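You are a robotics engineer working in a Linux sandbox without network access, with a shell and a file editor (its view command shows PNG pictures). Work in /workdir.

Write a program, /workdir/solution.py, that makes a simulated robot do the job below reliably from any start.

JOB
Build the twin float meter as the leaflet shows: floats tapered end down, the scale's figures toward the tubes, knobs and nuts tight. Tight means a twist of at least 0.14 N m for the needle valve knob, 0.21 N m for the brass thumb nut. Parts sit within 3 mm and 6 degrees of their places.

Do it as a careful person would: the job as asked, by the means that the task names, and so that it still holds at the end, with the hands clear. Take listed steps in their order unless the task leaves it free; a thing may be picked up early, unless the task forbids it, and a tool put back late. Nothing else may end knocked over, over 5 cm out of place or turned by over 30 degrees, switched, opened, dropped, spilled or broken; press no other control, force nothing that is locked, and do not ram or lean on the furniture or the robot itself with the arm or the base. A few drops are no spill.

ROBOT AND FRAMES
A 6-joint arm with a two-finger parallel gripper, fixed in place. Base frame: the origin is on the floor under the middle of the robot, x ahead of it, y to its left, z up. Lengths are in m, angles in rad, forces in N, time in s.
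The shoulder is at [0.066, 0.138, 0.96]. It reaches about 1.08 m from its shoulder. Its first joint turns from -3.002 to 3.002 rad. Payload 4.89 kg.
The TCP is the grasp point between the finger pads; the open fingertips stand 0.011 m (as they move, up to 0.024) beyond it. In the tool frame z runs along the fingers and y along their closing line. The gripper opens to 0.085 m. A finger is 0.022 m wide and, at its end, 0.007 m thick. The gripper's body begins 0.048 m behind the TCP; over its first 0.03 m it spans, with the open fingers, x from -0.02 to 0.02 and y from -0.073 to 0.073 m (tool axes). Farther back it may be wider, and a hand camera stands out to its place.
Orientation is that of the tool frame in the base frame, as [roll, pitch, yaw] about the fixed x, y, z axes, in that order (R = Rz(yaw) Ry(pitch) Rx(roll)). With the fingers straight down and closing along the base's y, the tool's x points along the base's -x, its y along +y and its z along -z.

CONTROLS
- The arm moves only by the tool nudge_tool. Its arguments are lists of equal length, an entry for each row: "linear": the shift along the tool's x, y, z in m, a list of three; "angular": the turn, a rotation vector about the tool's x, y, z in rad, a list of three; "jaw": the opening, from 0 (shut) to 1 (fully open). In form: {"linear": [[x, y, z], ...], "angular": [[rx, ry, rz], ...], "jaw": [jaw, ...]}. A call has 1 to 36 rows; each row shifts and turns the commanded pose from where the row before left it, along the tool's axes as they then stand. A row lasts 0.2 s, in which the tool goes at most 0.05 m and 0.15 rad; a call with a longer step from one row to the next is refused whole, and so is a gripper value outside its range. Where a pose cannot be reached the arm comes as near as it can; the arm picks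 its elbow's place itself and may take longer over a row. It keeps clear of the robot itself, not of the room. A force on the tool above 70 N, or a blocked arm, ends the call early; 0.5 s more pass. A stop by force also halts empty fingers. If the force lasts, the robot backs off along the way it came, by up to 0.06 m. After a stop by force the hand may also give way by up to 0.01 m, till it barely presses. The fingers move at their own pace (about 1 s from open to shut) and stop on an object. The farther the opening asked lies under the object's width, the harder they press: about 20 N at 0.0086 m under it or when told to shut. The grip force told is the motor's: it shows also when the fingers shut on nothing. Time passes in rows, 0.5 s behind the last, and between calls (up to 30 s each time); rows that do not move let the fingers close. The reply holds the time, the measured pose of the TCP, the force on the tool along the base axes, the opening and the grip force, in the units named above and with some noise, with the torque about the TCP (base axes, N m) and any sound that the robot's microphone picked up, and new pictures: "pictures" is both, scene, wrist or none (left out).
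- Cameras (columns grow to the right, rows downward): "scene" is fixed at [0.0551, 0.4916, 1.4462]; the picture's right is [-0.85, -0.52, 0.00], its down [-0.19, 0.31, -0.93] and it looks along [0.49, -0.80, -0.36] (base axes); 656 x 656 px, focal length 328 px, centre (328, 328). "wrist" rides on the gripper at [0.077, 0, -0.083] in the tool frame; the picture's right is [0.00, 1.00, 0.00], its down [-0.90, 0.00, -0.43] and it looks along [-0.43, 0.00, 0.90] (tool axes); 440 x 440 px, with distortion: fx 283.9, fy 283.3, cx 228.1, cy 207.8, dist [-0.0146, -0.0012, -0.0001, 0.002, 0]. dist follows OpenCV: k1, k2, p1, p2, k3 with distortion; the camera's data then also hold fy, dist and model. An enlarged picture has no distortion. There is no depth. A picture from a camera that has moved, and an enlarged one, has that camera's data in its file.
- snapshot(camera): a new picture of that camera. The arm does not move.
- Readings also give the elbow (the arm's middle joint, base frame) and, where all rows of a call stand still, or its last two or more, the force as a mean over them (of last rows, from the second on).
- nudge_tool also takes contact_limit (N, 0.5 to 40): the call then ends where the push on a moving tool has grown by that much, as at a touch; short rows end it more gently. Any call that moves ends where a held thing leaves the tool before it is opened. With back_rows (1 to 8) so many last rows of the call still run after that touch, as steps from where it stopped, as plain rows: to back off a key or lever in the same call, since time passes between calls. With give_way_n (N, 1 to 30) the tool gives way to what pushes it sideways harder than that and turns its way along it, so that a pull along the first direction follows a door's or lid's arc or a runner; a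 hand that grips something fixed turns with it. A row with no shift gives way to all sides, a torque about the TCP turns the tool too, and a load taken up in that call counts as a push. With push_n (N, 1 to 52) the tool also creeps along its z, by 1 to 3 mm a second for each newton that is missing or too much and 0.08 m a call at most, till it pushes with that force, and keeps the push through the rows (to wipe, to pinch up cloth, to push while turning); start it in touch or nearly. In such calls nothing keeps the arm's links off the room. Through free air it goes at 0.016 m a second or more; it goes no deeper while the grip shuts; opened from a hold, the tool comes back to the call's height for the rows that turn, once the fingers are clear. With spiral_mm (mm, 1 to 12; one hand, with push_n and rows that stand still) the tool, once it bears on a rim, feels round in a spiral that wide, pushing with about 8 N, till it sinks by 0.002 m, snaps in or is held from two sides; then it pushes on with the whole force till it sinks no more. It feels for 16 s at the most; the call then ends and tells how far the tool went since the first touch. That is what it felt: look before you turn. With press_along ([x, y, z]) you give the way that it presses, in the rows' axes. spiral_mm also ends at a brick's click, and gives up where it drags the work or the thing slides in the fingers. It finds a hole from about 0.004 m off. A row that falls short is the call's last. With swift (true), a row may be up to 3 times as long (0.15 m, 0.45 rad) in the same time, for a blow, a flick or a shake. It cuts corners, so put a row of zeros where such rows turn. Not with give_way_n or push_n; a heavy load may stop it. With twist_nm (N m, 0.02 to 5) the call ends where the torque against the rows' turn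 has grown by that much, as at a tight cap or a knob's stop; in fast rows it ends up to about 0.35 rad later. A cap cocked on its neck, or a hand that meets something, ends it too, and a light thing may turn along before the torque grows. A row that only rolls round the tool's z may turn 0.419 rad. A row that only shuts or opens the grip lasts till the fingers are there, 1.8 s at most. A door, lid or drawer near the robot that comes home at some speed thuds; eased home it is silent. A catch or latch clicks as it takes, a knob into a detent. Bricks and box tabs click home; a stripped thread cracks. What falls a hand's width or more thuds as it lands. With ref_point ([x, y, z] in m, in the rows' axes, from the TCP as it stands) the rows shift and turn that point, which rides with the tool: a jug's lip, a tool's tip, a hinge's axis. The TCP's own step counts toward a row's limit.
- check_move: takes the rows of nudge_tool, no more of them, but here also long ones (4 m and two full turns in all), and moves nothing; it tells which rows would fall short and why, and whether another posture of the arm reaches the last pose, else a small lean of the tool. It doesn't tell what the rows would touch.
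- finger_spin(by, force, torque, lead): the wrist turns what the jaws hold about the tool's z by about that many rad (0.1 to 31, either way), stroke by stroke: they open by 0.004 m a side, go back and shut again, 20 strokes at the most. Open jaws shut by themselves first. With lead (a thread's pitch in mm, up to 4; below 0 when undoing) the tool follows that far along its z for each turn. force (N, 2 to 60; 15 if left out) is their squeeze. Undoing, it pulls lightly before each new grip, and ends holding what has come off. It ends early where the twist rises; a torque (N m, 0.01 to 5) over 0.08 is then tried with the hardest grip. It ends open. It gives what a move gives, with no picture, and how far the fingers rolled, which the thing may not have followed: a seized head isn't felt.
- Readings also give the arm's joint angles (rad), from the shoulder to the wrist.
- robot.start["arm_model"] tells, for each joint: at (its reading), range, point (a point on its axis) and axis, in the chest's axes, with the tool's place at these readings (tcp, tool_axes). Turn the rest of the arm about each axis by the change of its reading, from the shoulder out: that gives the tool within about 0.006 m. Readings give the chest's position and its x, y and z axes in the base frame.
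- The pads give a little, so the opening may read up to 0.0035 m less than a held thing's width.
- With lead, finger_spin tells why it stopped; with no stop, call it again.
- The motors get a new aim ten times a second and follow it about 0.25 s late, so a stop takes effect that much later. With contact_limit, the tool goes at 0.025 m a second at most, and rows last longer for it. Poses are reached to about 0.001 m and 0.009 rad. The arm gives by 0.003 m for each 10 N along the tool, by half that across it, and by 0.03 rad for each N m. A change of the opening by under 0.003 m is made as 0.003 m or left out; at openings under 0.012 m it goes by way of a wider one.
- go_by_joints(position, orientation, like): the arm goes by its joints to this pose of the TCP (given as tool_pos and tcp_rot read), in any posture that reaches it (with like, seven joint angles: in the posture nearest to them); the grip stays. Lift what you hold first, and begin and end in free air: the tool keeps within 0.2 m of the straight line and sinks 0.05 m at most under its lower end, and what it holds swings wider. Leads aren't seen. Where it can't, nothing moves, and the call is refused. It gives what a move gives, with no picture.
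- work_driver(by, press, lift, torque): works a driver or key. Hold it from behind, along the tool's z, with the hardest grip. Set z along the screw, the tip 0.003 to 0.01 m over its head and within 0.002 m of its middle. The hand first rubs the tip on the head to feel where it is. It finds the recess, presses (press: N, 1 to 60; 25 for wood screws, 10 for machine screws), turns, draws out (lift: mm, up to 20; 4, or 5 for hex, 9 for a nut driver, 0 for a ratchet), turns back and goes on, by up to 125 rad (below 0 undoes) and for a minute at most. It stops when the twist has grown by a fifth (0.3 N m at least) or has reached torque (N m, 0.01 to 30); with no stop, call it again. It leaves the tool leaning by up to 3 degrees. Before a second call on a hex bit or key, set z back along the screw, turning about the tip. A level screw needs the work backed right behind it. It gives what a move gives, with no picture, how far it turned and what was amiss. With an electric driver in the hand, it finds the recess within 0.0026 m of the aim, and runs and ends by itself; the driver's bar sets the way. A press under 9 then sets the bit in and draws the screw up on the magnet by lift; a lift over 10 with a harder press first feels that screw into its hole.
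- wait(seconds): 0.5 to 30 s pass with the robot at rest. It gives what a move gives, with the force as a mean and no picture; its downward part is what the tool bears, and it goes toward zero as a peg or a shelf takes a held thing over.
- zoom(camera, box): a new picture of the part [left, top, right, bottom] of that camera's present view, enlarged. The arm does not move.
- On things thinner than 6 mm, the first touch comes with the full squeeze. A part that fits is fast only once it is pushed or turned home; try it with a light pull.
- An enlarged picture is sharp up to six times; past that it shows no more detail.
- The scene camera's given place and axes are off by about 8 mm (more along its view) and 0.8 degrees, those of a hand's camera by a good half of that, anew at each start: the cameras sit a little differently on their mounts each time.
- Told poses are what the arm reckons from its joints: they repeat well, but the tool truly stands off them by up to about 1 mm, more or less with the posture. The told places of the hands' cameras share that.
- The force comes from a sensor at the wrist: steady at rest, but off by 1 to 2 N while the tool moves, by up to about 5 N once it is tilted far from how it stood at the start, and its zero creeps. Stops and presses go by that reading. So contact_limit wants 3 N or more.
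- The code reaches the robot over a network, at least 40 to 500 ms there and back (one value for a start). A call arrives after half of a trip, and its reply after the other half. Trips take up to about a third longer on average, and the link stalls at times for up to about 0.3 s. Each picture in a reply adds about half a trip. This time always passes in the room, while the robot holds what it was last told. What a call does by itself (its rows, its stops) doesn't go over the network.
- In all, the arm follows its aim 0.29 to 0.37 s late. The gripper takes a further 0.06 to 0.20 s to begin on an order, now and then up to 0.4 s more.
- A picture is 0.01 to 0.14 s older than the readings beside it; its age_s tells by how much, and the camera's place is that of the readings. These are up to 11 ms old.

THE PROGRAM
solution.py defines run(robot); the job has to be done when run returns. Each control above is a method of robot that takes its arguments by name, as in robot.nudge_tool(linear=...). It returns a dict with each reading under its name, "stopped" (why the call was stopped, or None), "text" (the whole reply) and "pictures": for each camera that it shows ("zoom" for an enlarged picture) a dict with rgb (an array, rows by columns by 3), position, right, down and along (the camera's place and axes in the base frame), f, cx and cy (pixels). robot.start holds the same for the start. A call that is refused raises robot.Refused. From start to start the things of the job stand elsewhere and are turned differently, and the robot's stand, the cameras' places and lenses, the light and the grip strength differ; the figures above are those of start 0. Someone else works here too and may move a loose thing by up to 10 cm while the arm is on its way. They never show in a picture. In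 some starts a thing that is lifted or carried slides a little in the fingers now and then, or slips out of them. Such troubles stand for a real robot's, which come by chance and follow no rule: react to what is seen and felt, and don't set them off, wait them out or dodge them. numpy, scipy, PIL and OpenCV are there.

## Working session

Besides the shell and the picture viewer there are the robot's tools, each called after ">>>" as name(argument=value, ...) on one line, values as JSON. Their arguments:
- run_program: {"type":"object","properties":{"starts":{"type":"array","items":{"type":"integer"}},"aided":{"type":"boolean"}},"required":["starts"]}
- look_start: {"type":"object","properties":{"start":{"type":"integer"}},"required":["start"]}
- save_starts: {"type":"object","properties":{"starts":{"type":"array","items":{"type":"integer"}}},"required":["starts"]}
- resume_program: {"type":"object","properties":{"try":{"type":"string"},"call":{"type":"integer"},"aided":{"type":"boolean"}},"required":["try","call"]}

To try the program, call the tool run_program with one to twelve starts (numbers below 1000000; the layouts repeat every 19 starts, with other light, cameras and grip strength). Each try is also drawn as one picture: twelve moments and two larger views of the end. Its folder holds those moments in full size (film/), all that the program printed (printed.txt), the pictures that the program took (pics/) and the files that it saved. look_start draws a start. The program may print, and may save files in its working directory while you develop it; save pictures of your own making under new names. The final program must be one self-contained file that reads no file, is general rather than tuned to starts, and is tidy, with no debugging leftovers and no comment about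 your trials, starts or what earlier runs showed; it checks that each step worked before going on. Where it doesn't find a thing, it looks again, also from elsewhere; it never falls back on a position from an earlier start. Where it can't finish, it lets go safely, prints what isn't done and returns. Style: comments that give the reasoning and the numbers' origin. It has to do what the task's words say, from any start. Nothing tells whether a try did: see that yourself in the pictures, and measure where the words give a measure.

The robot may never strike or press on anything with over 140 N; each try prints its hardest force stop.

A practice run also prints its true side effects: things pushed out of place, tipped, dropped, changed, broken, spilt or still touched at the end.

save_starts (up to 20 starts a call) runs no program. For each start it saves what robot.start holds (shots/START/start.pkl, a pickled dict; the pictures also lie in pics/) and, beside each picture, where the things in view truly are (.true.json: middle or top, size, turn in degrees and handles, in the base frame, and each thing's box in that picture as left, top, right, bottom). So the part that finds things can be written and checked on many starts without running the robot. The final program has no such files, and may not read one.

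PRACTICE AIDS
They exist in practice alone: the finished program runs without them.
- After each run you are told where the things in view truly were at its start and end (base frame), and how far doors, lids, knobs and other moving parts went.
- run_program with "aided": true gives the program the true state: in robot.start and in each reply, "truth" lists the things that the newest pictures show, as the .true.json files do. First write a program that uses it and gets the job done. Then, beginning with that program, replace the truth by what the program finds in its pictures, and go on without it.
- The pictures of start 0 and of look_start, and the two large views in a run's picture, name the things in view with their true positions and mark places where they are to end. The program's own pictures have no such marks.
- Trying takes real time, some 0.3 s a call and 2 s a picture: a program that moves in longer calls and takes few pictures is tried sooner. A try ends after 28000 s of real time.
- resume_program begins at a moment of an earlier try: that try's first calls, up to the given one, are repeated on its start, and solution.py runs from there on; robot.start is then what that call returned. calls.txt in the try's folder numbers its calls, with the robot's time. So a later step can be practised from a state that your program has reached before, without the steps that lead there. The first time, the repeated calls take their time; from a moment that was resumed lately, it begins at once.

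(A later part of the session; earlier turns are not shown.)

```bash
cd /workdir; cat dev/p80_finder.py dev/p50_world.py
```

```text
# --------------------------------------------------------- finding the parts

# Till they are found, the things on the bench are taken to fill these boxes: the tallest loose
# part stands 108 mm high, the base's rods 184 mm and the leaflet, behind them, 270 mm.
UNSEEN_FIXTURES = Thing("fixtures", Shape([Box((-700, 700), (-400, 400), (0, 200)),
                                           Box((-700, 700), (50, 400), (0, 280))], [], clear=True))
UNSEEN_PARTS = Thing("loose parts", Shape([Box((-600, 600), (-320, 400), (0, 112))], [], clear=True))

# Places (m, in the base's frame) that are looked at from two sides each, and those sides' azimuths.
SURVEYS = ((((-0.33, -0.04), (0, -0.04), (0.33, -0.04)), (0.65, -0.65)),
           (((0.42, -0.12), (0.14, -0.14), (-0.14, -0.14), (-0.42, -0.12), (-0.36, 0.16), (0, 0.06), (0.36, 0.16)),
            (1.2, -1.2)))

# The paints in the order in which they are looked for, the doubtful ones last, and the quality from
# which a finding is beyond doubt. Right ones reach 1.3 to 1.9, but only about 1 for glass and white.
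SURE = {WHITE: 1.0, BLUE: 1.3, GREEN: 1.3, ORANGE: 1.3, YELLOW: 1.3, BRASS: 1.3, RED: 1.25, GLASS: 0.95, BLACK: 1.2}
DOUBT = 0.3  # a finding so far under that still counts if there is no better one


class Finder:
    def __init__(self, world):
        self.world, self.eyes = world, Eyes(world)
        self.bench, self.outline = None, None

    @property
    def front(self):
        return self.bench.yaw - np.pi / 2

    def find_fixtures(self):
        """Finds the base, and calibrates the camera on it; then the leaflet, the trays and the parts."""
        world, eyes = self.world, self.eyes
        self.bench = UNSEEN_FIXTURES.pose = find_bench(world.robot.start["pictures"]["scene"])
        world.things = [UNSEEN_FIXTURES]
        for aside in (0, 0.4, -0.4):
            overview = eyes.look(self.bench((0, -0.05, 0)), 2, self.front + aside, 0.25, 0.62)
            fit = spot_base(overview, self.bench, 0.25, 0.5)
            if fit.support > 0.35:
                break
        else:
            raise Trouble("the meter's base wasn't found")
        pixels = overview.rgb.reshape(-1, 3)
        eyes.mount.gain = 255 * BENCH_BLUE / np.median(pixels[bench_blue(pixels)], 0)
        self.bench = UNSEEN_PARTS.pose = world.base.pose = level_pose((*fit.pose.p[:2], BENCH_HEIGHT), fit.pose.yaw)
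        leaflet = Thing("leaflet", LEAFLET, spot_leaflet(overview, self.bench), LEAFLET_COATS)
        world.things = [UNSEEN_PARTS, leaflet]
        self.calibrate()
        self.bench, leaflet.pose = world.base.pose, spot_leaflet(overview, world.base.pose)

        views = self.survey(*SURVEYS[0])
        self.outline = bench_outline([overview] + views)
        tube_tray, frame_tray = (Thing("tray", fit.shape, fit.pose) for fit in spot_trays(overview, views, self.bench))
        world.things = [leaflet, tube_tray, frame_tray]
        world.holders = [Seat([kind], at_mm(x, y, TRAY_FLOOR), tube_tray, 12)
                         for kind, (x, y, _) in zip((WIDE_TUBE, NARROW_TUBE), TUBE_HOLDERS)]
        world.holders += [Seat([SCALE, GUARD], at_mm(0, y, TRAY_FLOOR), frame_tray, 16) for y in (SCALE_HOLDER, GUARD_HOLDER)]
        with self.wary():
            self.sort_out(views)

    def calibrate(self):
        """Looks at the base from far, near and all round: only so do a shift and a turn of the camera differ."""
        world, eyes, fits = self.world, self.eyes, []
        middle = world.base.pose((0, -0.008, 0.04))
        for aside, slant, distance in ((0, 0.25, 0.6), (1.4, 0.54, 0.34), (0, 0.69, 0.34), (-1.4, 0.54, 0.34),
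                                       (-0.3, 0.3, 0.3), (0.7, 0.14, 0.34), (-0.7, 0.5, 0.45)):
            fit = spot_base(eyes.look(middle, 0.19, self.front + aside, slant, distance), world.base.pose, 0.04, 0.12)
            say("calib", round(fit.support, 2), mm(fit.pose.p - world.base.pose.p))  #D
            if fit.support > 0.45:
                fits.append(fit)
            if len(fits) == 5:
                break
        if len(fits) < 3:
            raise Trouble("the meter's base wasn't seen well enough")
        world.base.pose = calibrate(eyes.mount, fits)
        say("mount", mm(eyes.mount.error.p), np.degrees(turn_vector(eyes.mount.error.R)).round(2), eyes.mount.gain.round(2))  #D

    @contextlib.contextmanager
    def wary(self):
        """While a part is missing it may stand anywhere, so the hand keeps above all of them."""
        self.world.things.append(UNSEEN_PARTS)
        try:
            yield
        finally:
            self.world.things.remove(UNSEEN_PARTS)

    def survey(self, places, asides):
        """Four enlarged pictures from each standpoint: the smallest part needs about 2 pixels a mm."""
        views = []
        for k, (x, y) in enumerate(places):
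            for aside in asides[::(-1) ** k]:
                try:
                    self.eyes.face(self.bench((x, y, 0)), self.front + aside, 0.55, 0.5)
                except NoWay:
                    continue
                camera = self.eyes.camera_at(self.world.arm.pose)
                views += [self.eyes.zoom(camera((right, down, 0.5)), 0.25) for right in (-0.11, 0.11) for down in (-0.125, 0.085)]
        return views

    def missing(self, paint):
        return [part for part in self.world.parts if part.pose is None and part.kind.paint is paint]

    def sort_out(self, views):
        """Finds the missing parts that some views of the bench hint at."""
        for paint, sure in SURE.items():
            doubtful = []
            for place in self.likely_places(views, paint):
                finding = self.inspect(paint, place)
                if finding is not None and finding.quality > sure:
                    self.accept(finding)
                elif finding is not None:
                    doubtful.append(finding)
            for finding in sorted(doubtful, key=lambda f: -f.quality):
                if any(part.kind is finding.kind for part in self.missing(paint)) and self.is_new(finding.middle):
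                    self.accept(finding)

    def loose_kinds(self, paint):
        return list(dict.fromkeys(p.kind for p in self.world.parts if p.on_base is None and p.kind.paint is paint))

    def is_new(self, place):
        return all(np.linalg.norm(part.middle - place) > 10 * MM for part in self.world.parts if part.pose is not None)

    def likely_places(self, views, paint):
        """Yields places worth a close look, the likeliest first, for as long as a part of the paint is missing."""
        plan, tried = Plan(self.bench((0, 0.05, 0)), 0.6, 3 * MM), []
        on_bench = np.zeros(plan.places.shape[:2], np.uint8)
        cv2.fillConvexPoly(on_bench, np.rint((self.outline - plan.corner) / plan.cell).astype(np.int32), 1)
        on_bench = cv2.dilate(on_bench, np.ones((5, 5)))
        # A part's middle is about 10 mm up, or 50 mm if it is tall or has fallen on the base.
        for height in (50, 10) if paint in (GLASS, WHITE) else (10, 50):
            if not self.missing(paint):
                return
            evidence, kinds = Evidence(views, self.world.standing()), [part.kind for part in self.missing(paint)]
            places = evidence.spots(paint, plan, BENCH_HEIGHT + height * MM, on_bench, 10 if paint is BLACK else 6)
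            places += [seat.pose(kind.shape.middle) for seat in self.world.holders for kind in set(kinds) if kind in seat.kinds]
            guesses = [recognise(self.world, evidence, kind, place, False) for place in places for kind in set(kinds)]
            guesses = sorted((g for g in guesses if g is not None and g.quality > 0.45), key=lambda g: -g.quality)
            say("guesses", kinds[0].name, height, [(round(g.quality, 2), self.bench.local(g.middle).round(3).tolist()) for g in guesses[:5]])  #D
            looks = len(kinds) + 2
            for guess in guesses:
                if looks and self.missing(paint) and self.is_new(guess.middle) and all(
                        np.linalg.norm(guess.middle - place) > 15 * MM for place in tried):
                    looks -= 1
                    tried.append(guess.middle)
                    yield guess.middle

    def inspect(self, paint, place):
        """The loose part of a paint that close looks at a place show, if any."""
        kinds, views, best = self.loose_kinds(paint), [], None
        span = max(kind.shape.size for kind in kinds) + 0.035
        # Starting on the side where the hand is saves a swing.
        side = np.sign(self.bench.local(self.eyes.camera_at(self.world.arm.pose).p - place + self.bench.p)[0]) or 1
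        for aside, slant in ((0.7, 0.55), (-0.7, 0.42), (0, 0.72)):
            try:
                views.append(self.eyes.look(place, span, self.front + side * aside, slant, 0.3))
            except NoWay:
                continue
            if len(views) > 1:
                evidence = Evidence(views, self.world.standing())
                findings = [f for f in (recognise(self.world, evidence, kind, place) for kind in kinds) if f is not None]
                best = max(findings, key=lambda f: f.quality, default=None)
                say("inspect", len(views), [show(f, self.bench) for f in findings])  #D
                keep("inspect", self.world, views=views, kinds=[k.name for k in kinds], place=place)  #D
                if best is None or not SURE[paint] - 2 * DOUBT < best.quality < SURE[paint] + 0.1:
                    break
                place = best.middle
        return best if best is not None and best.quality > SURE[paint] - DOUBT else None

    def accept(self, finding):
        """Gives the pose to a missing part of its kind; with none missing, someone has moved a known one."""
        parts = [part for part in self.world.parts if part.kind is finding.kind and part.on_base is None]
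        min(parts, key=lambda p: 0 if p.pose is None else np.linalg.norm(p.middle - finding.middle)).pose = finding.pose

    def find(self, part, last_seen=None):
        """Looks for a part where it was last seen, then all over the bench, from ever more sides."""
        with self.wary():
            finding = None if last_seen is None else self.inspect(part.kind.paint, last_seen)
            if finding is not None and finding.quality > SURE[part.kind.paint] - DOUBT / 2:
                self.accept(finding)
            for places, asides in SURVEYS:
                if part.pose is None:
                    self.sort_out(self.survey(places, asides))
        return part.pose is not None

    def fit_base(self, view):
        """Corrects the base's pose by a view of it. False if the view doesn't show it there."""
        world = self.world
        others = [(part.shape, part.pose) for part in world.parts if part.on_base is not None or part is world.held]
        for search in (3, 12):
            fit = Fit([view], BASE, world.base.pose, (search / 2, 2, 1.5, 1, 1, 0.8), LEVEL, others, search)
            say("base", mm(fit.pose.p - world.base.pose.p), round(np.degrees(fit.pose.yaw - world.base.pose.yaw), 2), round(fit.support, 2), fit.points)  #D
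            if fit.support > 0.42:
                world.move_base(fit.pose)
                return True
        return False

    def shows_mounted(self, views, part, pose):
        """The finding for a part at its place in the meter, with its height left free."""
        eye, middle = views[0].camera.p, pose(part.shape.middle)
        known = []
        for thing in self.world.standing(part):
            # Only what is opaque and nearer hides the part's paint.
            hides = isinstance(thing, Part) and thing.kind.coats[0].paint is not GLASS and (
                np.linalg.norm(thing.middle - eye) < np.linalg.norm(middle - eye))
            known.append(Thing(thing.name, thing.shape, thing.pose, thing.coats if hides else ()))
        return Finding(Evidence(views, known), views, part.kind, pose, (20, 20, 0.2, 1e3, 1e3, 1e3), 3)

    def find_base(self):
        """Looks for the base from high above, after someone has moved it."""
        world = self.world
        for aside in (0, 0.8, -0.8):
            view = self.eyes.look(world.base.pose.p, 0.42, self.front + aside, 0.2, 0.5)
            if self.fit_base(view):
                return
            before, fit = world.base.pose, spot_base(view, world.base.pose, 0.12, 0.8)
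            world.move_base(level_pose((*fit.pose.p[:2], BENCH_HEIGHT), fit.pose.yaw))
            if self.fit_base(view):
                return
            world.move_base(before)
        raise Trouble("the meter's base wasn't found again")

    def free_spot(self, part):
        """The roomiest place on the bare bench before the base, where a part can be stood or laid."""
        places = self.bench([(x, y, 0) for x in np.arange(-0.2, 0.21, 0.02) for y in np.arange(-0.22, -0.11, 0.015)])
        things = self.world.standing(part)
        # Low things such as a tray's rim hinder the hand less than tall ones.
        room = np.min([np.maximum(solid.distance(thing.pose.local(places + 2 * MM * EZ)), 0)
                       * (1.6 if solid.high[2] < 13 * MM else 1) for thing in things for solid in thing.shape.solids], 0)
        edge = np.array([cv2.pointPolygonTest(self.outline, tuple(place[:2]), True) for place in places])
        return places[np.minimum(room, edge).argmax()]


# ------------------------------------------------------- what stands where

class Trouble(Exception):
    """A step didn't work; the message says what was seen or felt."""


class NoWay(Trouble):
    """The arm can't get there; nothing has moved."""


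class Thing:
    def __init__(self, name, shape, pose=None, coats=()):
        self.name, self.shape, self.pose, self.coats = name, shape, pose, coats

    @property
    def middle(self):
        return self.pose(self.shape.middle)

    def distance(self, points):
        return np.min([solid.distance(self.pose.local(points)) for solid in self.shape.solids], 0)

    def balls(self):
        """Balls that cover the thing, in its own frame."""
        size = self.shape.high - self.shape.low
        counts = np.ceil(size / (8 * MM)).astype(int)
        cells = (np.indices(counts).reshape(3, -1).T + 0.5) / counts
        return np.c_[self.shape.low + cells * size, np.full(len(cells), 4 * MM)]


class Part(Thing):
    def __init__(self, kind, pose=None):
        super().__init__(kind.name, kind.shape, pose, [Coat(None, kind.hull)])
        self.kind = kind
        self.on_base = None  # once it is mounted: its pose in the base's frame


class Seat:
    """A pose for parts of some kinds, on a carrier or in the room, and how far (mm) below its rim that is."""

    def __init__(self, kinds, local, carrier=None, depth=0):
        self.kinds, self.local, self.carrier, self.depth = kinds, local, carrier, depth * MM

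    @property
    def pose(self):
        return self.local if self.carrier is None else self.carrier.pose @ self.local


def at_mm(x, y, z):
    return Pose(np.array([x, y, z]) * MM)


def placed(balls, pose):
    return np.c_[pose(balls[:, :3]), balls[:, 3]]


class Obstacles:
    """The solids of some things, as they stand now, and the bench's top."""
    FAR = 25 * MM

    def __init__(self, things, bench_height):
        self.bench_height = bench_height
        self.solids = [(solid, thing.pose) for thing in things for solid in thing.shape.solids]
        corners = np.array([pose(box_corners(solid)) for solid, pose in self.solids]).reshape(-1, 8, 3)
        self.low, self.high = corners.min(1) - self.FAR, corners.max(1) + self.FAR

    def gaps(self, balls):
        """The least gap of a set of balls (or of each of several sets) to each solid nearby."""
        x, y, z, radius = np.moveaxis(balls, -1, 0)
        gaps = [(z - radius).min(-1) - self.bench_height]
        low, high = np.array([[c.min(), c.max()] for c in (x, y, z)]).T
        for k in np.flatnonzero(((self.low < high) & (self.high > low)).all(1)):
            (x0, y0, _), (x1, y1, z1) = self.low[k], self.high[k]
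            near = (z < z1) & (x > x0) & (x < x1) & (y > y0) & (y < y1)
            if near.any():
                solid, pose = self.solids[k]
                gap = np.full(near.shape, self.FAR)
                gap[near] = solid.distance(pose.local(balls[near][:, :3])) - radius[near]
                gaps.append(gap.min(-1))
        return np.array(gaps)

    def clearance(self, balls):
        return self.gaps(balls).min(0)

    def crowding(self, balls):
        """A cost for passing near things: about 1 for each at 1 mm, and no way at all under that."""
        gaps = self.gaps(balls)
        return np.where(gaps.min(0) < 0.8 * MM, np.inf, np.exp((MM - np.maximum(gaps, 0)) / (3 * MM)).sum(0))


class World:
    """All that is known of the bench, and the arm that moves over it."""

    def __init__(self, robot):
        self.robot, self.arm = robot, Arm(robot)
        self.bench_height = BENCH_HEIGHT
        self.base = Thing("meter base", BASE, None, BASE_COATS)
        self.things, self.parts, self.holders = [], [], []
        self.held, self.in_hand = None, None

    def standing(self, *but):
        return [t for t in [self.base] + self.things + self.parts
                if t.pose is not None and t is not self.held and t not in but]

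    def move_base(self, pose):
        self.base.pose = pose
        for part in self.parts:
            if part.on_base is not None:
                part.pose = pose @ part.on_base

    def obstacles(self, *but):
        return Obstacles(self.standing(*but), self.bench_height)

    def floor(self, point):
        """The height of the broad, level surface at or under a point."""
        tops = [thing.pose.p[2] + solid.high[2] for thing in self.standing() if thing.shape.opaque
                for solid in thing.shape.solids if isinstance(solid, Box) and min((solid.high - solid.low)[:2]) > 0.1
                and solid.distance(np.r_[thing.pose.local(point)[:2], solid.high[2]]) <= 0]
        return max([self.bench_height] + [top for top in tops if top < point[2] + 3 * MM])

    def moving_balls(self):
        balls = gripper_balls(round(self.arm.gap / MM))
        return balls if self.held is None else np.r_[balls, placed(self.held.balls(), self.in_hand)]

    def clearance(self, pose, balls, obstacles):
        """Of the hand and the arm at a pose of the tool; below zero also where it is out of reach."""
        posture = self.arm.linkage.solve(pose)
        return -1.0 if posture is None else obstacles.clearance(np.r_[placed(balls, pose), posture[1]])

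    def raised(self, pose, height):
        """The pose taken up to a height, and drawn toward the robot as far as the reach asks."""
        pose = pose.shifted(max(height - pose.p[2], 0) * EZ)
        inward = unit((self.arm.linkage.root - pose.p) * [1, 1, 0])
        for _ in range(20):
            if self.arm.linkage.solve(pose) is not None:
                break
            pose = self.arm.linkage.rolled(pose.p + 0.015 * inward, pose.axis, self.arm.linkage.roll(pose))
        return pose

    def route(self, goal, balls):
        """Corner poses of the lowest clear way to the goal: up, across and down again.

        Nothing on the bench overhangs, so straight up and down are clear wherever their ends are.
        """
        start, way = self.arm.aim, self.arm.linkage.way
        obstacles = self.obstacles()
        for height in np.arange(min(start.p[2], goal.p[2]), max(start.p[2], goal.p[2]) + 0.3, 0.025):
            up, over = self.raised(start, height), self.raised(goal, height)
            legs = [(up, over, 15 * MM)]
            legs += [(a, b, 0.0) for a, b in ((start, up), (goal, over)) if np.linalg.norm((b.p - a.p)[:2]) > MM]
            if all(self.clearance(pose, balls, obstacles) > room
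                   for a, b, room in legs for pose in [b] + way(a, b, 0.02, 0.12) + ([a] if room else [])):
                return [start, up, over, goal]
        raise NoWay("no clear way for the arm")

    def travel(self, goal, gap=None):
        """Goes to a pose by a clear way; on top of it the fingers take on a new opening, if one is given."""
        if gap is None or abs(gap - self.arm.gap) < 1.5 * MM:
            self.pass_through(self.route(goal, self.moving_balls()))
        else:
            corners = self.route(goal, np.r_[self.moving_balls(), gripper_balls(round(gap / MM))])
            self.pass_through(corners[:3])
            self.arm.set_gap(gap)
            self.pass_through(corners[2:])

    def pass_through(self, corners):
        poses = []
        for a, b in zip(corners, corners[1:]):
            if np.linalg.norm(b.p - a.p) > 0.1 * MM or not np.allclose(a.R, b.R, atol=1e-3):
                # The arm follows late and cuts corners, so it stands a row at each.
                poses += self.arm.linkage.way(a, b, 0.04, 0.14) + [b]
        if poses and not self.arm.follow(poses, rest=1):
            raise Trouble(f"the arm was stopped on its way: {self.arm.stopped}")
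```

```bash
cd /workdir; cat dev/p60_grips.py dev/p40_arm.py dev/p88_screwing.py dev/p70_eyes.py
```

```text
# --------------------------------------------------------------------- grips

class Grip:
    """How the tool sits on a part (`tool`, in the part's frame), but for its azimuth round the axis."""

    def __init__(self, kind, tool):
        self.kind, self.tool = kind, tool
        self.turns = azimuth_turns(kind)
        # The pads are 22 mm wide and 38 mm long; a margin of 1 mm allows for a miss.
        x, _, z = tool.local(np.outer(np.arange(*kind.band, 0.5 * MM) + 0.25 * MM, EZ)).T
        depth = fingertip(kind.width) - z
        on_pad = (np.abs(x) < 10 * MM) & (depth > 0) & (depth < 36 * MM)
        self.bearing = 0.5 * MM * on_pad.sum()
        self.cost = np.inf
        if on_pad.any():
            # A good grip bears on a good length of the part, well within the pads' edges.
            ample = min(0.75 * np.ptp(kind.band), max(0.2 * kind.band[1], 10 * MM))
            inside = np.minimum(11 * MM - np.abs(x), depth)[on_pad].max()
            self.cost = (3 * max(1 - self.bearing / ample, 0) ** 2 + 3 * max(1 - inside / (7 * MM), 0) ** 2
                         + 0.4 * (x[on_pad].mean() / (8 * MM)) ** 2 + 0.1 * angle(tool.axis, -EZ))

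    def clear_of_palm(self):
        balls = gripper_balls(round(self.kind.width / MM))
        body = balls[balls[:, 3] > MM]
        return (self.kind.shape.solids[0].distance(self.tool(body[:, :3])) > body[:, 3]).all()

    def spread(self, balls, part_pose):
        """Where balls that ride with the tool are, for each azimuth."""
        centres = self.tool(balls[:, :3]) @ (part_pose.R @ self.turns).transpose(0, 2, 1) + part_pose.p
        return np.dstack([centres, np.tile(balls[:, 3], (len(self.turns), 1))])

    def slants(self, part_pose):
        """How far the tool leans off the vertical, for each azimuth."""
        return np.arccos(np.clip(-(self.turns @ self.tool.axis) @ part_pose.R[2], -1, 1))


@functools.lru_cache(None)
def azimuth_turns(kind):
    return np.array([turn((azimuth - kind.azimuths[0]) * EZ) for azimuth in kind.azimuths])


@functools.lru_cache(None)
def grips_of(kind):
    """All grips that bear on 4 mm of the part or more. The fingers close square to its axis, and
    lean about that closing line; a spot near the part's top lies some depth behind their tips."""
    spot = max(kind.band.mean(), kind.band[1] - 14 * MM) * EZ
    grips = []
    for lean in np.radians(np.arange(-170, 181, 10)):
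        R = turn(kind.azimuths[0] * EZ) @ np.diag([1, -1, -1]) @ turn(lean * EY)
        for depth, aside in itertools.product((-2, -0.5, 1, 2.5, 4, 5.5, 7, 9, 12), (0, -4, 4, -7, 7)):
            grips.append(Grip(kind, Pose(spot - R @ [aside * MM, 0, fingertip(kind.width) - depth * MM], R)))
    return [grip for grip in grips if grip.bearing >= 4 * MM]


@functools.lru_cache(None)
def swept_balls(open_mm, shut_mm):
    """The open hand, and its pads where they end up: they reach farther as they close."""
    shut = gripper_balls(shut_mm)
    return np.r_[gripper_balls(open_mm), shut[shut[:, 3] == 0][::3]]


class Stance:
    """The tool at a part, with the opening that the fingers have while they are off it."""

    def __init__(self, cost=np.inf, pose=None, gap=None):
        self.cost, self.pose, self.gap = cost, pose, gap


STANDOFF = 40 * MM
STEEPEST = 1.75  # the tool leans at most a little beyond the level


def best_stance(world, grip, part_pose, obstacles, allowed=True, limit=np.inf):
    """The cheapest way to have a grip on a part at a pose, if one costs less than the limit."""
    best, linkage = Stance(limit), world.arm.linkage
    width, slants = round(grip.kind.width / MM), grip.slants(part_pose)
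    for room, price in ((11, 0.0), (6, 0.5)):
        gap = min(width + room, 85)
        balls = swept_balls(gap, width)
        fixed = np.where(allowed & (slants < STEEPEST), price + 2 * slants ** 2, np.inf)
        if fixed.min() >= best.cost:
            break
        # A few of the balls give a bound that rules out most azimuths quickly.
        bounds = fixed + obstacles.crowding(grip.spread(balls[::11], part_pose))
        for k in np.argsort(bounds):
            if bounds[k] >= best.cost:
                break
            pose = part_pose @ Pose(R=grip.turns[k]) @ grip.tool
            posture = linkage.solve(pose)
            if posture is None or linkage.solve(pose.shifted(STANDOFF * EZ)) is None:
                continue
            # With the last joint near its middle, the camera is on the robot's side.
            strain = 0.06 * posture[0][5] ** 2
            if bounds[k] + strain < best.cost:
                cost = fixed[k] + strain + obstacles.crowding(np.r_[placed(balls, pose), posture[1]])
                if cost < best.cost:
                    best = Stance(cost, pose, gap * MM)
    return best if best.pose is not None else Stance()


class Move:
    """A way to take a part from where it is to a goal: the stance for taking it, and the cost of it all."""

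    def __init__(self, cost=np.inf, start=None, take=None, grip=None):
        self.cost, self.start, self.take, self.grip = cost, start, take, grip


def plan_move(world, part, goal, limit=np.inf):
    """The cheapest move of a part to a pose, if one costs less than the limit."""
    kind, obstacles, best = part.kind, world.obstacles(part), Move()
    tips = np.array([(x, s * (kind.width / 2 + y), fingertip(kind.width), 0)
                     for x in (-11 * MM, 0, 11 * MM) for y in (0, 10 * MM) for s in (-1, 1)])
    starts = [part.pose] + [part.pose.turned(np.pi * part.pose.R[:, 0], part.middle)] * kind.mirrored
    # A plate keeps its face to the front: then the hand's azimuth is the same at both ends.
    choices = np.eye(2, dtype=bool) if kind.plate else [True]
    for start in sorted(starts, key=lambda pose: angle(pose.axis, goal.axis)):
        grips = [g for g in grips_of(kind) if max(g.slants(start).min(), g.slants(goal).min()) < STEEPEST
                 and g.cost + 2 * g.slants(start).min() ** 2 + 2 * g.slants(goal).min() ** 2 < limit]
        if not grips:
            continue
        # The fingertips alone tell what each grip costs at the least, so few have to be tried in full.
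        taking, leaving = ((2 * np.array([g.slants(pose) for g in grips]) ** 2
                            + obstacles.crowding(np.array([g.spread(tips, pose) for g in grips]))).min(1)
                           for pose in (start, goal))
        bounds = taking + leaving + [g.cost for g in grips]
        for k in np.argsort(bounds):
            grip = grips[k]
            if bounds[k] >= limit:
                break
            for allowed in choices if grip.clear_of_palm else ():
                take = best_stance(world, grip, start, obstacles, allowed, limit - grip.cost - leaving[k])
                if take.pose is not None:
                    leave = best_stance(world, grip, goal, obstacles, allowed, limit - grip.cost - take.cost)
                    if leave.pose is not None:
                        best = Move(grip.cost + take.cost + leave.cost, start, take, grip)
                        limit = 0.9 * best.cost - 0.05
    return best


# ------------------------------------------------------------------- the arm

FULL_GAP = 85 * MM
STILL = np.zeros(3)


def fingertip(gap):
    """How far the fingertips stand beyond the TCP: the fingers swing on links of 57.5 mm."""
    return float(np.sqrt(57.5 ** 2 - (gap / MM / 2 - 5.5) ** 2) - 33) * MM


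def shell(outline, half_width, spacing):
    """Points all over a slab whose (y, z) outline is given; it reaches half_width(z) to each side."""
    outline = np.array(outline, np.float32)
    rim = np.concatenate([np.linspace(a, b, int(np.linalg.norm(b - a) / spacing) + 1, endpoint=False)
                          for a, b in zip(outline, np.roll(outline, -1, 0))])
    low, high = outline.min(0), outline.max(0)
    face = [(y, z) for y in np.arange(low[0], high[0], spacing) for z in np.arange(low[1], high[1], spacing)
            if cv2.pointPolygonTest(outline, (float(y), float(z)), True) > spacing / 2]
    points = [(s * half_width(z), y, z) for y, z in face for s in (-1, 1)]
    for y, z in rim:
        points += [(x, y, z) for x in np.linspace(-half_width(z), half_width(z), int(2 * half_width(z) / spacing) + 2)]
    return np.array(points)


@functools.lru_cache(None)
def gripper_balls(gap_mm):
    """The hand's surface as small balls (x, y, z, radius) in the tool frame, at an opening.

    The sizes come from the task's figures and from pictures of the hand. Where the balls lie
    far apart, or the sizes are less sure, their radius makes up for it.
    """
    face, tip = gap_mm / 2, fingertip(gap_mm * MM) / MM
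    knuckle = np.interp(gap_mm, (0, 40, 85), (63, 69, 72)), np.interp(gap_mm, (0, 40, 85), (-66, -77, -90))
    finger = [
        (shell([(face, tip), (face + 7, tip), (face + 7, tip - 38), (face, tip - 38)], lambda z: 11, 2.5), 0.0),
        (shell([(face + 7, tip - 7), (face + 13, tip - 7), (face + 28, tip - 40), (face + 7, tip - 40)],
               lambda z: 7.5, 3.5), 0.5),
        (shell([(face, tip - 40), (face + 28, tip - 40), (face + 35, tip - 53), knuckle, (45, -104), (0, -104), (0, -48)],
               lambda z: np.interp(z, (-70, -40, -30), (19.5, 18, 13.5)), 6), 1.5)]
    pieces = [(points * [1, s, 1], radius) for points, radius in finger for s in (-1, 1)]
    pieces.append((np.concatenate([circle(0, 0, z, 35, 28).points / MM for z in range(-180, -90, 10)]), 4.0))
    for near, far, low, high, half in ((66, 96, -119, -88, 20), (35, 66, -119, -92, 14), (-55, -32, -123, -87, 16)):
        block = shell([(near, low), (far, low), (far, high), (near, high)], lambda z, half=half: half, 6)
        pieces.append((block[:, [1, 0, 2]], 2.0))
    return np.concatenate([np.c_[points, np.full(len(points), radius)] for points, radius in pieces]) * MM


class Linkage:
    """The arm's joints: after the first, three parallel axes, then an offset wrist."""
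    STRETCH = 0.25  # the least bend of the elbow that is used: a straight arm can't follow a line
    RESERVE = 0.08  # of each joint's range

    def __init__(self, start):
        model = start["arm_model"]
        point, axis = np.array(model["point"]), np.array(model["axis"])
        self.root = start["chest position"] + point[0]
        self.upper, self.fore = (np.linalg.norm(np.cross(point[b] - point[a], axis[1])) for a, b in ((1, 3), (3, 4)))
        self.side = (point[5] - point[0]) @ axis[1]
        self.offset = abs((point[6] - point[5]) @ axis[5])
        self.hand = (model["tcp"] - point[5]) @ axis[6]
        self.low, self.high = np.delete(model["range"], 2, 0).T + [[self.RESERVE], [-self.RESERVE]]
        self.low[2] = self.STRETCH

    def wrist(self, position, z):
        """The wrist's middle, the first joint's angle, the parallel axes and the wrist's offset."""
        middle = position - self.hand * z
        out = middle - self.root
        azimuth = np.arctan2(out[1], out[0]) - np.arcsin(min(self.side / np.hypot(*out[:2]), 1))
        across = heading(azimuth + np.pi / 2)
        return middle, azimuth, across, unit(np.cross(z, across))

    def roll(self, pose):
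        ahead = self.wrist(pose.p, pose.axis)[3]
        return float(np.arctan2(ahead @ pose.R[:, 1], -ahead @ pose.R[:, 0]))

    def rolled(self, position, z, roll):
        x = turn(z * roll) @ -self.wrist(position, z)[3]
        return Pose(position, np.c_[x, np.cross(z, x), z])

    def solve(self, pose):
        """The joint angles for a pose and balls round the forearm and wrist, or None out of reach."""
        middle, azimuth, across, ahead = self.wrist(pose.p, pose.axis)
        corner, forward = middle - self.offset * ahead, heading(azimuth)
        far, high = (corner - self.root) @ forward, corner[2] - self.root[2]
        bend = (far ** 2 + high ** 2 - self.upper ** 2 - self.fore ** 2) / (2 * self.upper * self.fore)
        elbow = np.arccos(np.clip(bend, -1, 1))
        shoulder = np.arctan2(far, high) - np.arctan2(self.fore * np.sin(elbow), self.upper + self.fore * np.cos(elbow))
        angles = np.array([azimuth, shoulder, elbow, shoulder + elbow + np.arctan2(ahead[2], ahead @ forward),
                           angle(pose.axis, across), self.roll(pose)])
        if (angles < self.low).any() or (angles > self.high).any():
            return None
        joint = self.root + self.upper * (np.sin(shoulder) * forward + np.cos(shoulder) * EZ)
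        chain = [joint, corner - self.side * across, corner, middle - 0.02 * pose.axis, middle + 0.06 * pose.axis]
        centres = np.concatenate([np.linspace(a, b, 6) for a, b in zip(chain, chain[1:])])
        return angles, np.c_[centres, np.full(len(centres), 0.052)]

    def way(self, a, b, stride, swerve):
        """Poses after a up to b, on a straight line; the last joint keeps within its range."""
        tilt, rolls = swing(a.axis, b.axis), (self.roll(a), self.roll(b))
        count = int(max(np.linalg.norm(b.p - a.p) / stride,
                        (np.linalg.norm(tilt) + abs(rolls[1] - rolls[0])) / swerve)) + 1
        return [self.rolled(a.p + t * (b.p - a.p), turn(t * tilt) @ a.axis, rolls[0] + t * (rolls[1] - rolls[0]))
                for t in np.arange(1, count + 1) / count]


class Arm:
    """Moves the tool, and keeps the latest readings.

    Rows count from the commanded pose, which isn't told; `aim` keeps track of it. Each move ends
    about 0.25 mm off it, so to plan from the measured pose would double that error.
    """
    ROWS = 36

    def __init__(self, robot):
        self.robot, self.linkage = robot, Linkage(robot.start)
        self.note(robot.start)
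        self.aim, self.opening = self.pose, self.gap

    def note(self, reply):
        self.pose = Pose(reply["tool_pos"], Rotation.from_euler("xyz", reply["tcp_rot"]).as_matrix())
        self.force, self.torque = np.array(reply["wrist_force"]), np.array(reply["ft_torque"])
        self.gap, self.stopped = reply["finger_gap"], reply["stopped"]
        self.reply = reply  #D

    def send(self, rows, **options):
        """Runs rows of (shift, spin, opening), given in the tool's axes. False if it was stopped."""
        for first in range(0, len(rows), self.ROWS):
            shifts, spins, openings = (np.array(column, float) for column in zip(*rows[first:first + self.ROWS]))
            self.note(self.robot.nudge_tool(linear=shifts.tolist(), angular=spins.tolist(),
                                            jaw=np.clip(openings / FULL_GAP, 0, 1).tolist(), **options))
            self.opening = openings[-1]
            for shift, spin in zip(shifts, spins):
                self.aim = self.aim @ Pose(shift, turn(spin))
            off = self.pose.p - self.aim.p, turn_vector(self.pose.R @ self.aim.R.T)
            if self.stopped or np.linalg.norm(off[0]) > 5 * MM or np.linalg.norm(off[1]) > 0.05:
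                self.aim = self.pose
            elif np.linalg.norm(self.force) < 2.5:
                self.aim = Pose(self.aim.p + off[0] / 4, turn(off[1] / 4) @ self.aim.R)
            if self.stopped:
                return False
        return True

    def follow(self, poses, rest=2, **options):
        """Runs through the poses, a row each, then stands for some rows. False if it was stopped."""
        rows = []
        for a, b in zip([self.aim] + poses, poses):
            shift, spin = b.p - a.p, turn_vector(a.R.T @ b.R)
            # A row takes 0.05 m and 0.15 rad at most.
            count = int(max(np.linalg.norm(shift) / 0.049, np.linalg.norm(spin) / 0.149)) + 1
            rows += [(shift / count @ a.R @ turn(spin * k / count), spin / count, self.opening) for k in range(count)]
        return self.send(rows + [(STILL, STILL, self.opening)] * rest, **options)

    def line(self, goal, stride=0.02, **options):
        """A straight, short move, at a stride (m) a row."""
        start, spin = self.aim, turn_vector(goal.R @ self.aim.R.T)
        count = int(max(np.linalg.norm(goal.p - start.p) / stride, np.linalg.norm(spin) / 0.1)) + 1
        return self.follow([Pose(start.p + t * (goal.p - start.p), turn(t * spin) @ start.R)
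                            for t in np.arange(1, count + 1) / count], **options)

    def rise(self, by):
        return self.line(self.aim.shifted(by * EZ), 0.01)

    def set_gap(self, gap):
        self.opening = gap
        self.follow([])


# ------------------------------------------------------------------ screwing

class Thread:
    """How far (mm) a part goes down from its first touch, at which pitch, and the twist (N m) that is
    tight. `tips` is a height of the fingertips over the bench at which the pads cover it all the way."""

    def __init__(self, travel, pitch, twist, tips):
        self.travel, self.twist, self.tips = travel * MM, twist, tips * MM
        self.turning = 2 * np.pi * travel / pitch


THREADS = {KNOB: Thread(5.9, 0.66, 0.14, 58), NUT: Thread(8, 1.3, 0.21, 171.5)}


class Screwing:
    """Runs a knob or a nut down and tightens it, in strokes as wide as the room beside the rods allows."""
    ROLL = 0.41  # rad a row, just under the arm's limit
    SIDE_STIFFNESS = 5000  # N/m, of the hand across its axis

    def __init__(self, hands, part):
        self.hands, self.world, self.arm, self.part = hands, hands.world, hands.arm, part
        self.thread, self.width = THREADS[part.kind], part.kind.width
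        self.gap = self.width + 8 * MM
        self.low, self.high = self.window()
        self.rest_force, self.rest_twist, self.turned = np.zeros(3), 0.0, 0.0

    def stance(self, roll):
        height = self.world.bench_height + self.thread.tips + fingertip(self.width)
        return self.arm.linkage.rolled(np.r_[self.part.pose.p[:2], height], -EZ, roll)

    def window(self):
        """The widest range of the last joint, up to 2.4 rad, in which the hand keeps 3 mm clear."""
        balls = swept_balls(round(self.gap / MM), round(self.width / MM))
        obstacles, rolls = self.world.obstacles(self.part), np.arange(-2.9, 2.91, 0.04)
        runs = [list(run) for clear, run in itertools.groupby(
            rolls, lambda roll: self.world.clearance(self.stance(roll), balls, obstacles) > 3 * MM) if clear]
        if not runs:
            raise NoWay("there is no room to turn it")
        run = max(runs, key=lambda run: min(run[-1] - run[0], 2.4) - 0.03 * abs(np.mean(run)))
        half = min(run[-1] - run[0], 2.4) / 2
        middle = np.clip(0, run[0] + half, run[-1] - half)
        return middle - half, middle + half

    def rolling(self, by, stride, gap):
        count = int(abs(by) / stride) + 1
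        return [(STILL, by / count * EZ, gap)] * count

    def regrip(self, back):
        """Rows that open, go back and shut. They also yield to the side force of the last grip:
        the base is loose, and about 10 N would drag it."""
        side = (self.arm.force - self.rest_force) * [1, 1, 0]
        centring = (np.linalg.norm(side) > 1.5) * 0.6 * side / self.SIDE_STIFFNESS @ self.arm.aim.R
        return ([(STILL, STILL, self.gap), (centring, STILL, self.gap)] + self.rolling(-back, self.ROLL, self.gap)
                + [(STILL, STILL, self.gap), (STILL, STILL, 0)])

    def twist(self):
        """The twist on the part after a stroke, while the fingers still hold it."""
        say("stroke", round(self.turned / 2 / np.pi, 2), (self.arm.stopped or "")[:70], self.arm.force.round(1), self.arm.torque.round(2), mm(self.arm.gap), self.arm.reply["grip_force"], round(self.arm.linkage.roll(self.arm.pose), 2), mm(self.arm.pose.p - self.part.pose.p), heard(self.arm))  #D
        if not self.hands.holds(self.part):
            self.arm.set_gap(max(self.gap, self.arm.gap + 4 * MM))
            raise Trouble("it isn't between the fingers")
        return self.arm.torque[2] - self.rest_twist

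    def run_down(self, turning):
        """Quick strokes, as many to a call as fit, up to a total turning. False if the twist rises first."""
        sweep, most = self.high - self.low, 1
        while self.turned < turning:
            rows = self.regrip(sweep) + self.rolling(sweep, self.ROLL, 0) + [(STILL, STILL, 0)] * 2
            again = [(STILL, spin, gap) for _, spin, gap in rows]
            count = min(most, int((turning - self.turned) / sweep) + 1)
            if not self.arm.send(rows + again * (count - 1)):
                raise Trouble(f"a stroke was stopped: {self.arm.stopped}")
            self.turned, most = self.turned + count * sweep, self.arm.ROWS // len(rows)
            if self.twist() > self.thread.twist / 2:
                return False
        return True

    def has_caught(self):
        """A light pull tells whether the thread holds."""
        held = self.arm.aim
        self.arm.line(held.shifted(3 * MM * EZ), 0.001, contact_limit=TOUCH - 1)
        caught = self.arm.pose.p[2] - held.p[2] < 2 * MM
        say("pull", caught, bool(self.arm.stopped), mm(self.arm.pose.p - held.p), self.arm.force.round(1))  #D
        self.arm.line(held, 0.002)
        return caught

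    def wring(self):
        """A slow stroke that stops at half as much again as the twist asked for. True if it got tight."""
        self.arm.send(self.regrip(self.arm.linkage.roll(self.arm.aim) - self.low))
        free = self.arm.send(self.rolling(self.high - self.low, 0.08, 0) + [(STILL, STILL, 0)] * 2,
                             twist_nm=1.5 * self.thread.twist)
        self.turned += self.arm.linkage.roll(self.arm.pose) - self.low
        return self.twist() > 1.2 * self.thread.twist or not free

    def run(self):
        world, arm, thread = self.world, self.arm, self.thread
        world.travel(self.stance(self.high).shifted(STANDOFF * EZ), self.gap)
        if not self.hands.finder.fit_base(self.hands.eyes.zoom(world.base.pose((0, -0.01, 0.04)), 0.2)):
            self.hands.finder.find_base()
            world.travel(self.stance(self.high).shifted(STANDOFF * EZ), self.gap)
        say("window", round(self.low, 2), round(self.high, 2))  #D
        arm.follow([self.stance(self.high).shifted(STANDOFF * EZ)], rest=0)
        if not arm.line(self.stance(self.high), 0.005, contact_limit=TOUCH + 1):
            raise Trouble("the fingers met something on the way down")
        self.rest_force, self.rest_twist = arm.force, arm.torque[2]
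        if self.run_down(np.pi) and not self.has_caught():
            world.held, world.in_hand = self.part, arm.pose.inverse() @ self.part.pose
            raise Trouble("its thread didn't catch")
        self.run_down(thread.turning - 1.5 * np.pi)  #FULL
        tight = 0
        while tight < 2 and self.turned < 1.5 * thread.turning:
            tight = tight + 1 if self.wring() else 0
        arm.set_gap(self.gap)
        arm.rise(STANDOFF)
        if tight < 2:
            raise Trouble("it doesn't get tight")


# ------------------------------------------------------------------- looking

class Eyes:
    """Takes the wrist camera to where it sees a thing, and fits the thing to what it shows."""

    def __init__(self, world):
        self.world, self.arm, self.mount = world, world.arm, Mount()
        self.lens = View(world.robot.start["pictures"]["wrist"], self.mount)
        self.seat = self.arm.pose.inverse() @ self.lens.told

    def camera_at(self, pose):
        return pose @ self.seat @ self.mount.error

    def zoom(self, target, span):
        """An enlarged picture, about a span (m) wide at the target, from where the arm stands."""
        q = self.camera_at(self.arm.pose).local(target)
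        side = self.lens.side
        # Beyond six times an enlargement shows no more.
        half = int(np.clip(self.lens.f * span / 2 / q[2], side / 12, side / 2 - 1))
        column, row = np.clip(self.lens.centre + self.lens.f * q[:2] / q[2], half, side - half).astype(int).tolist()
        reply = self.world.robot.zoom(camera="wrist", box=[column - half, row - half, column + half, row + half])
        view = View(reply["pictures"]["zoom"], self.mount)
        view.note_hand(placed(gripper_balls(round(self.arm.gap / MM)), self.arm.pose))
        return view

    def gaze(self, target, azimuth, slant, distance):
        """The tool's pose at which the camera looks at the target from an azimuth, a slant off the vertical."""
        back = np.sin(slant) * heading(azimuth) + np.cos(slant) * EZ
        right = -heading(azimuth + np.pi / 2)
        return Pose(target + distance * back, np.c_[right, np.cross(-back, right), -back]) @ self.seat.inverse()

    def face(self, target, azimuth, slant, distance):
        """Faces a target from the given side, or from the nearest one that the arm can get to and that has a free view."""
        # Open fingers leave the widest view.
        gap = FULL_GAP if self.world.held is None else None
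        balls, obstacles = gripper_balls(round(gap / MM)) if gap else self.world.moving_balls(), self.world.obstacles()
        others = [thing for thing in self.world.standing() if thing.distance(target) > 6 * MM]
        changes = sorted(itertools.product(np.arange(-2.4, 2.5, 0.3), (0, -0.2, 0.2), (0, 0.04, 0.08, -0.06, 0.14, -0.12)),
                         key=lambda c: abs(c[0]) + 2 * abs(c[1]) + 6 * abs(c[2]))
        for aside, flatter, farther in changes:
            pose = self.gaze(target, azimuth + aside, slant + flatter, distance + farther)
            if self.world.clearance(pose, balls, obstacles) > 20 * MM and in_sight(target, self.camera_at(pose).p, others):
                with contextlib.suppress(NoWay):
                    return self.world.travel(pose, gap)
        raise NoWay("no place to look from")

    def look(self, target, span, azimuth, slant, distance):
        self.face(target, azimuth, slant, distance)
        return self.zoom(target, span)
```

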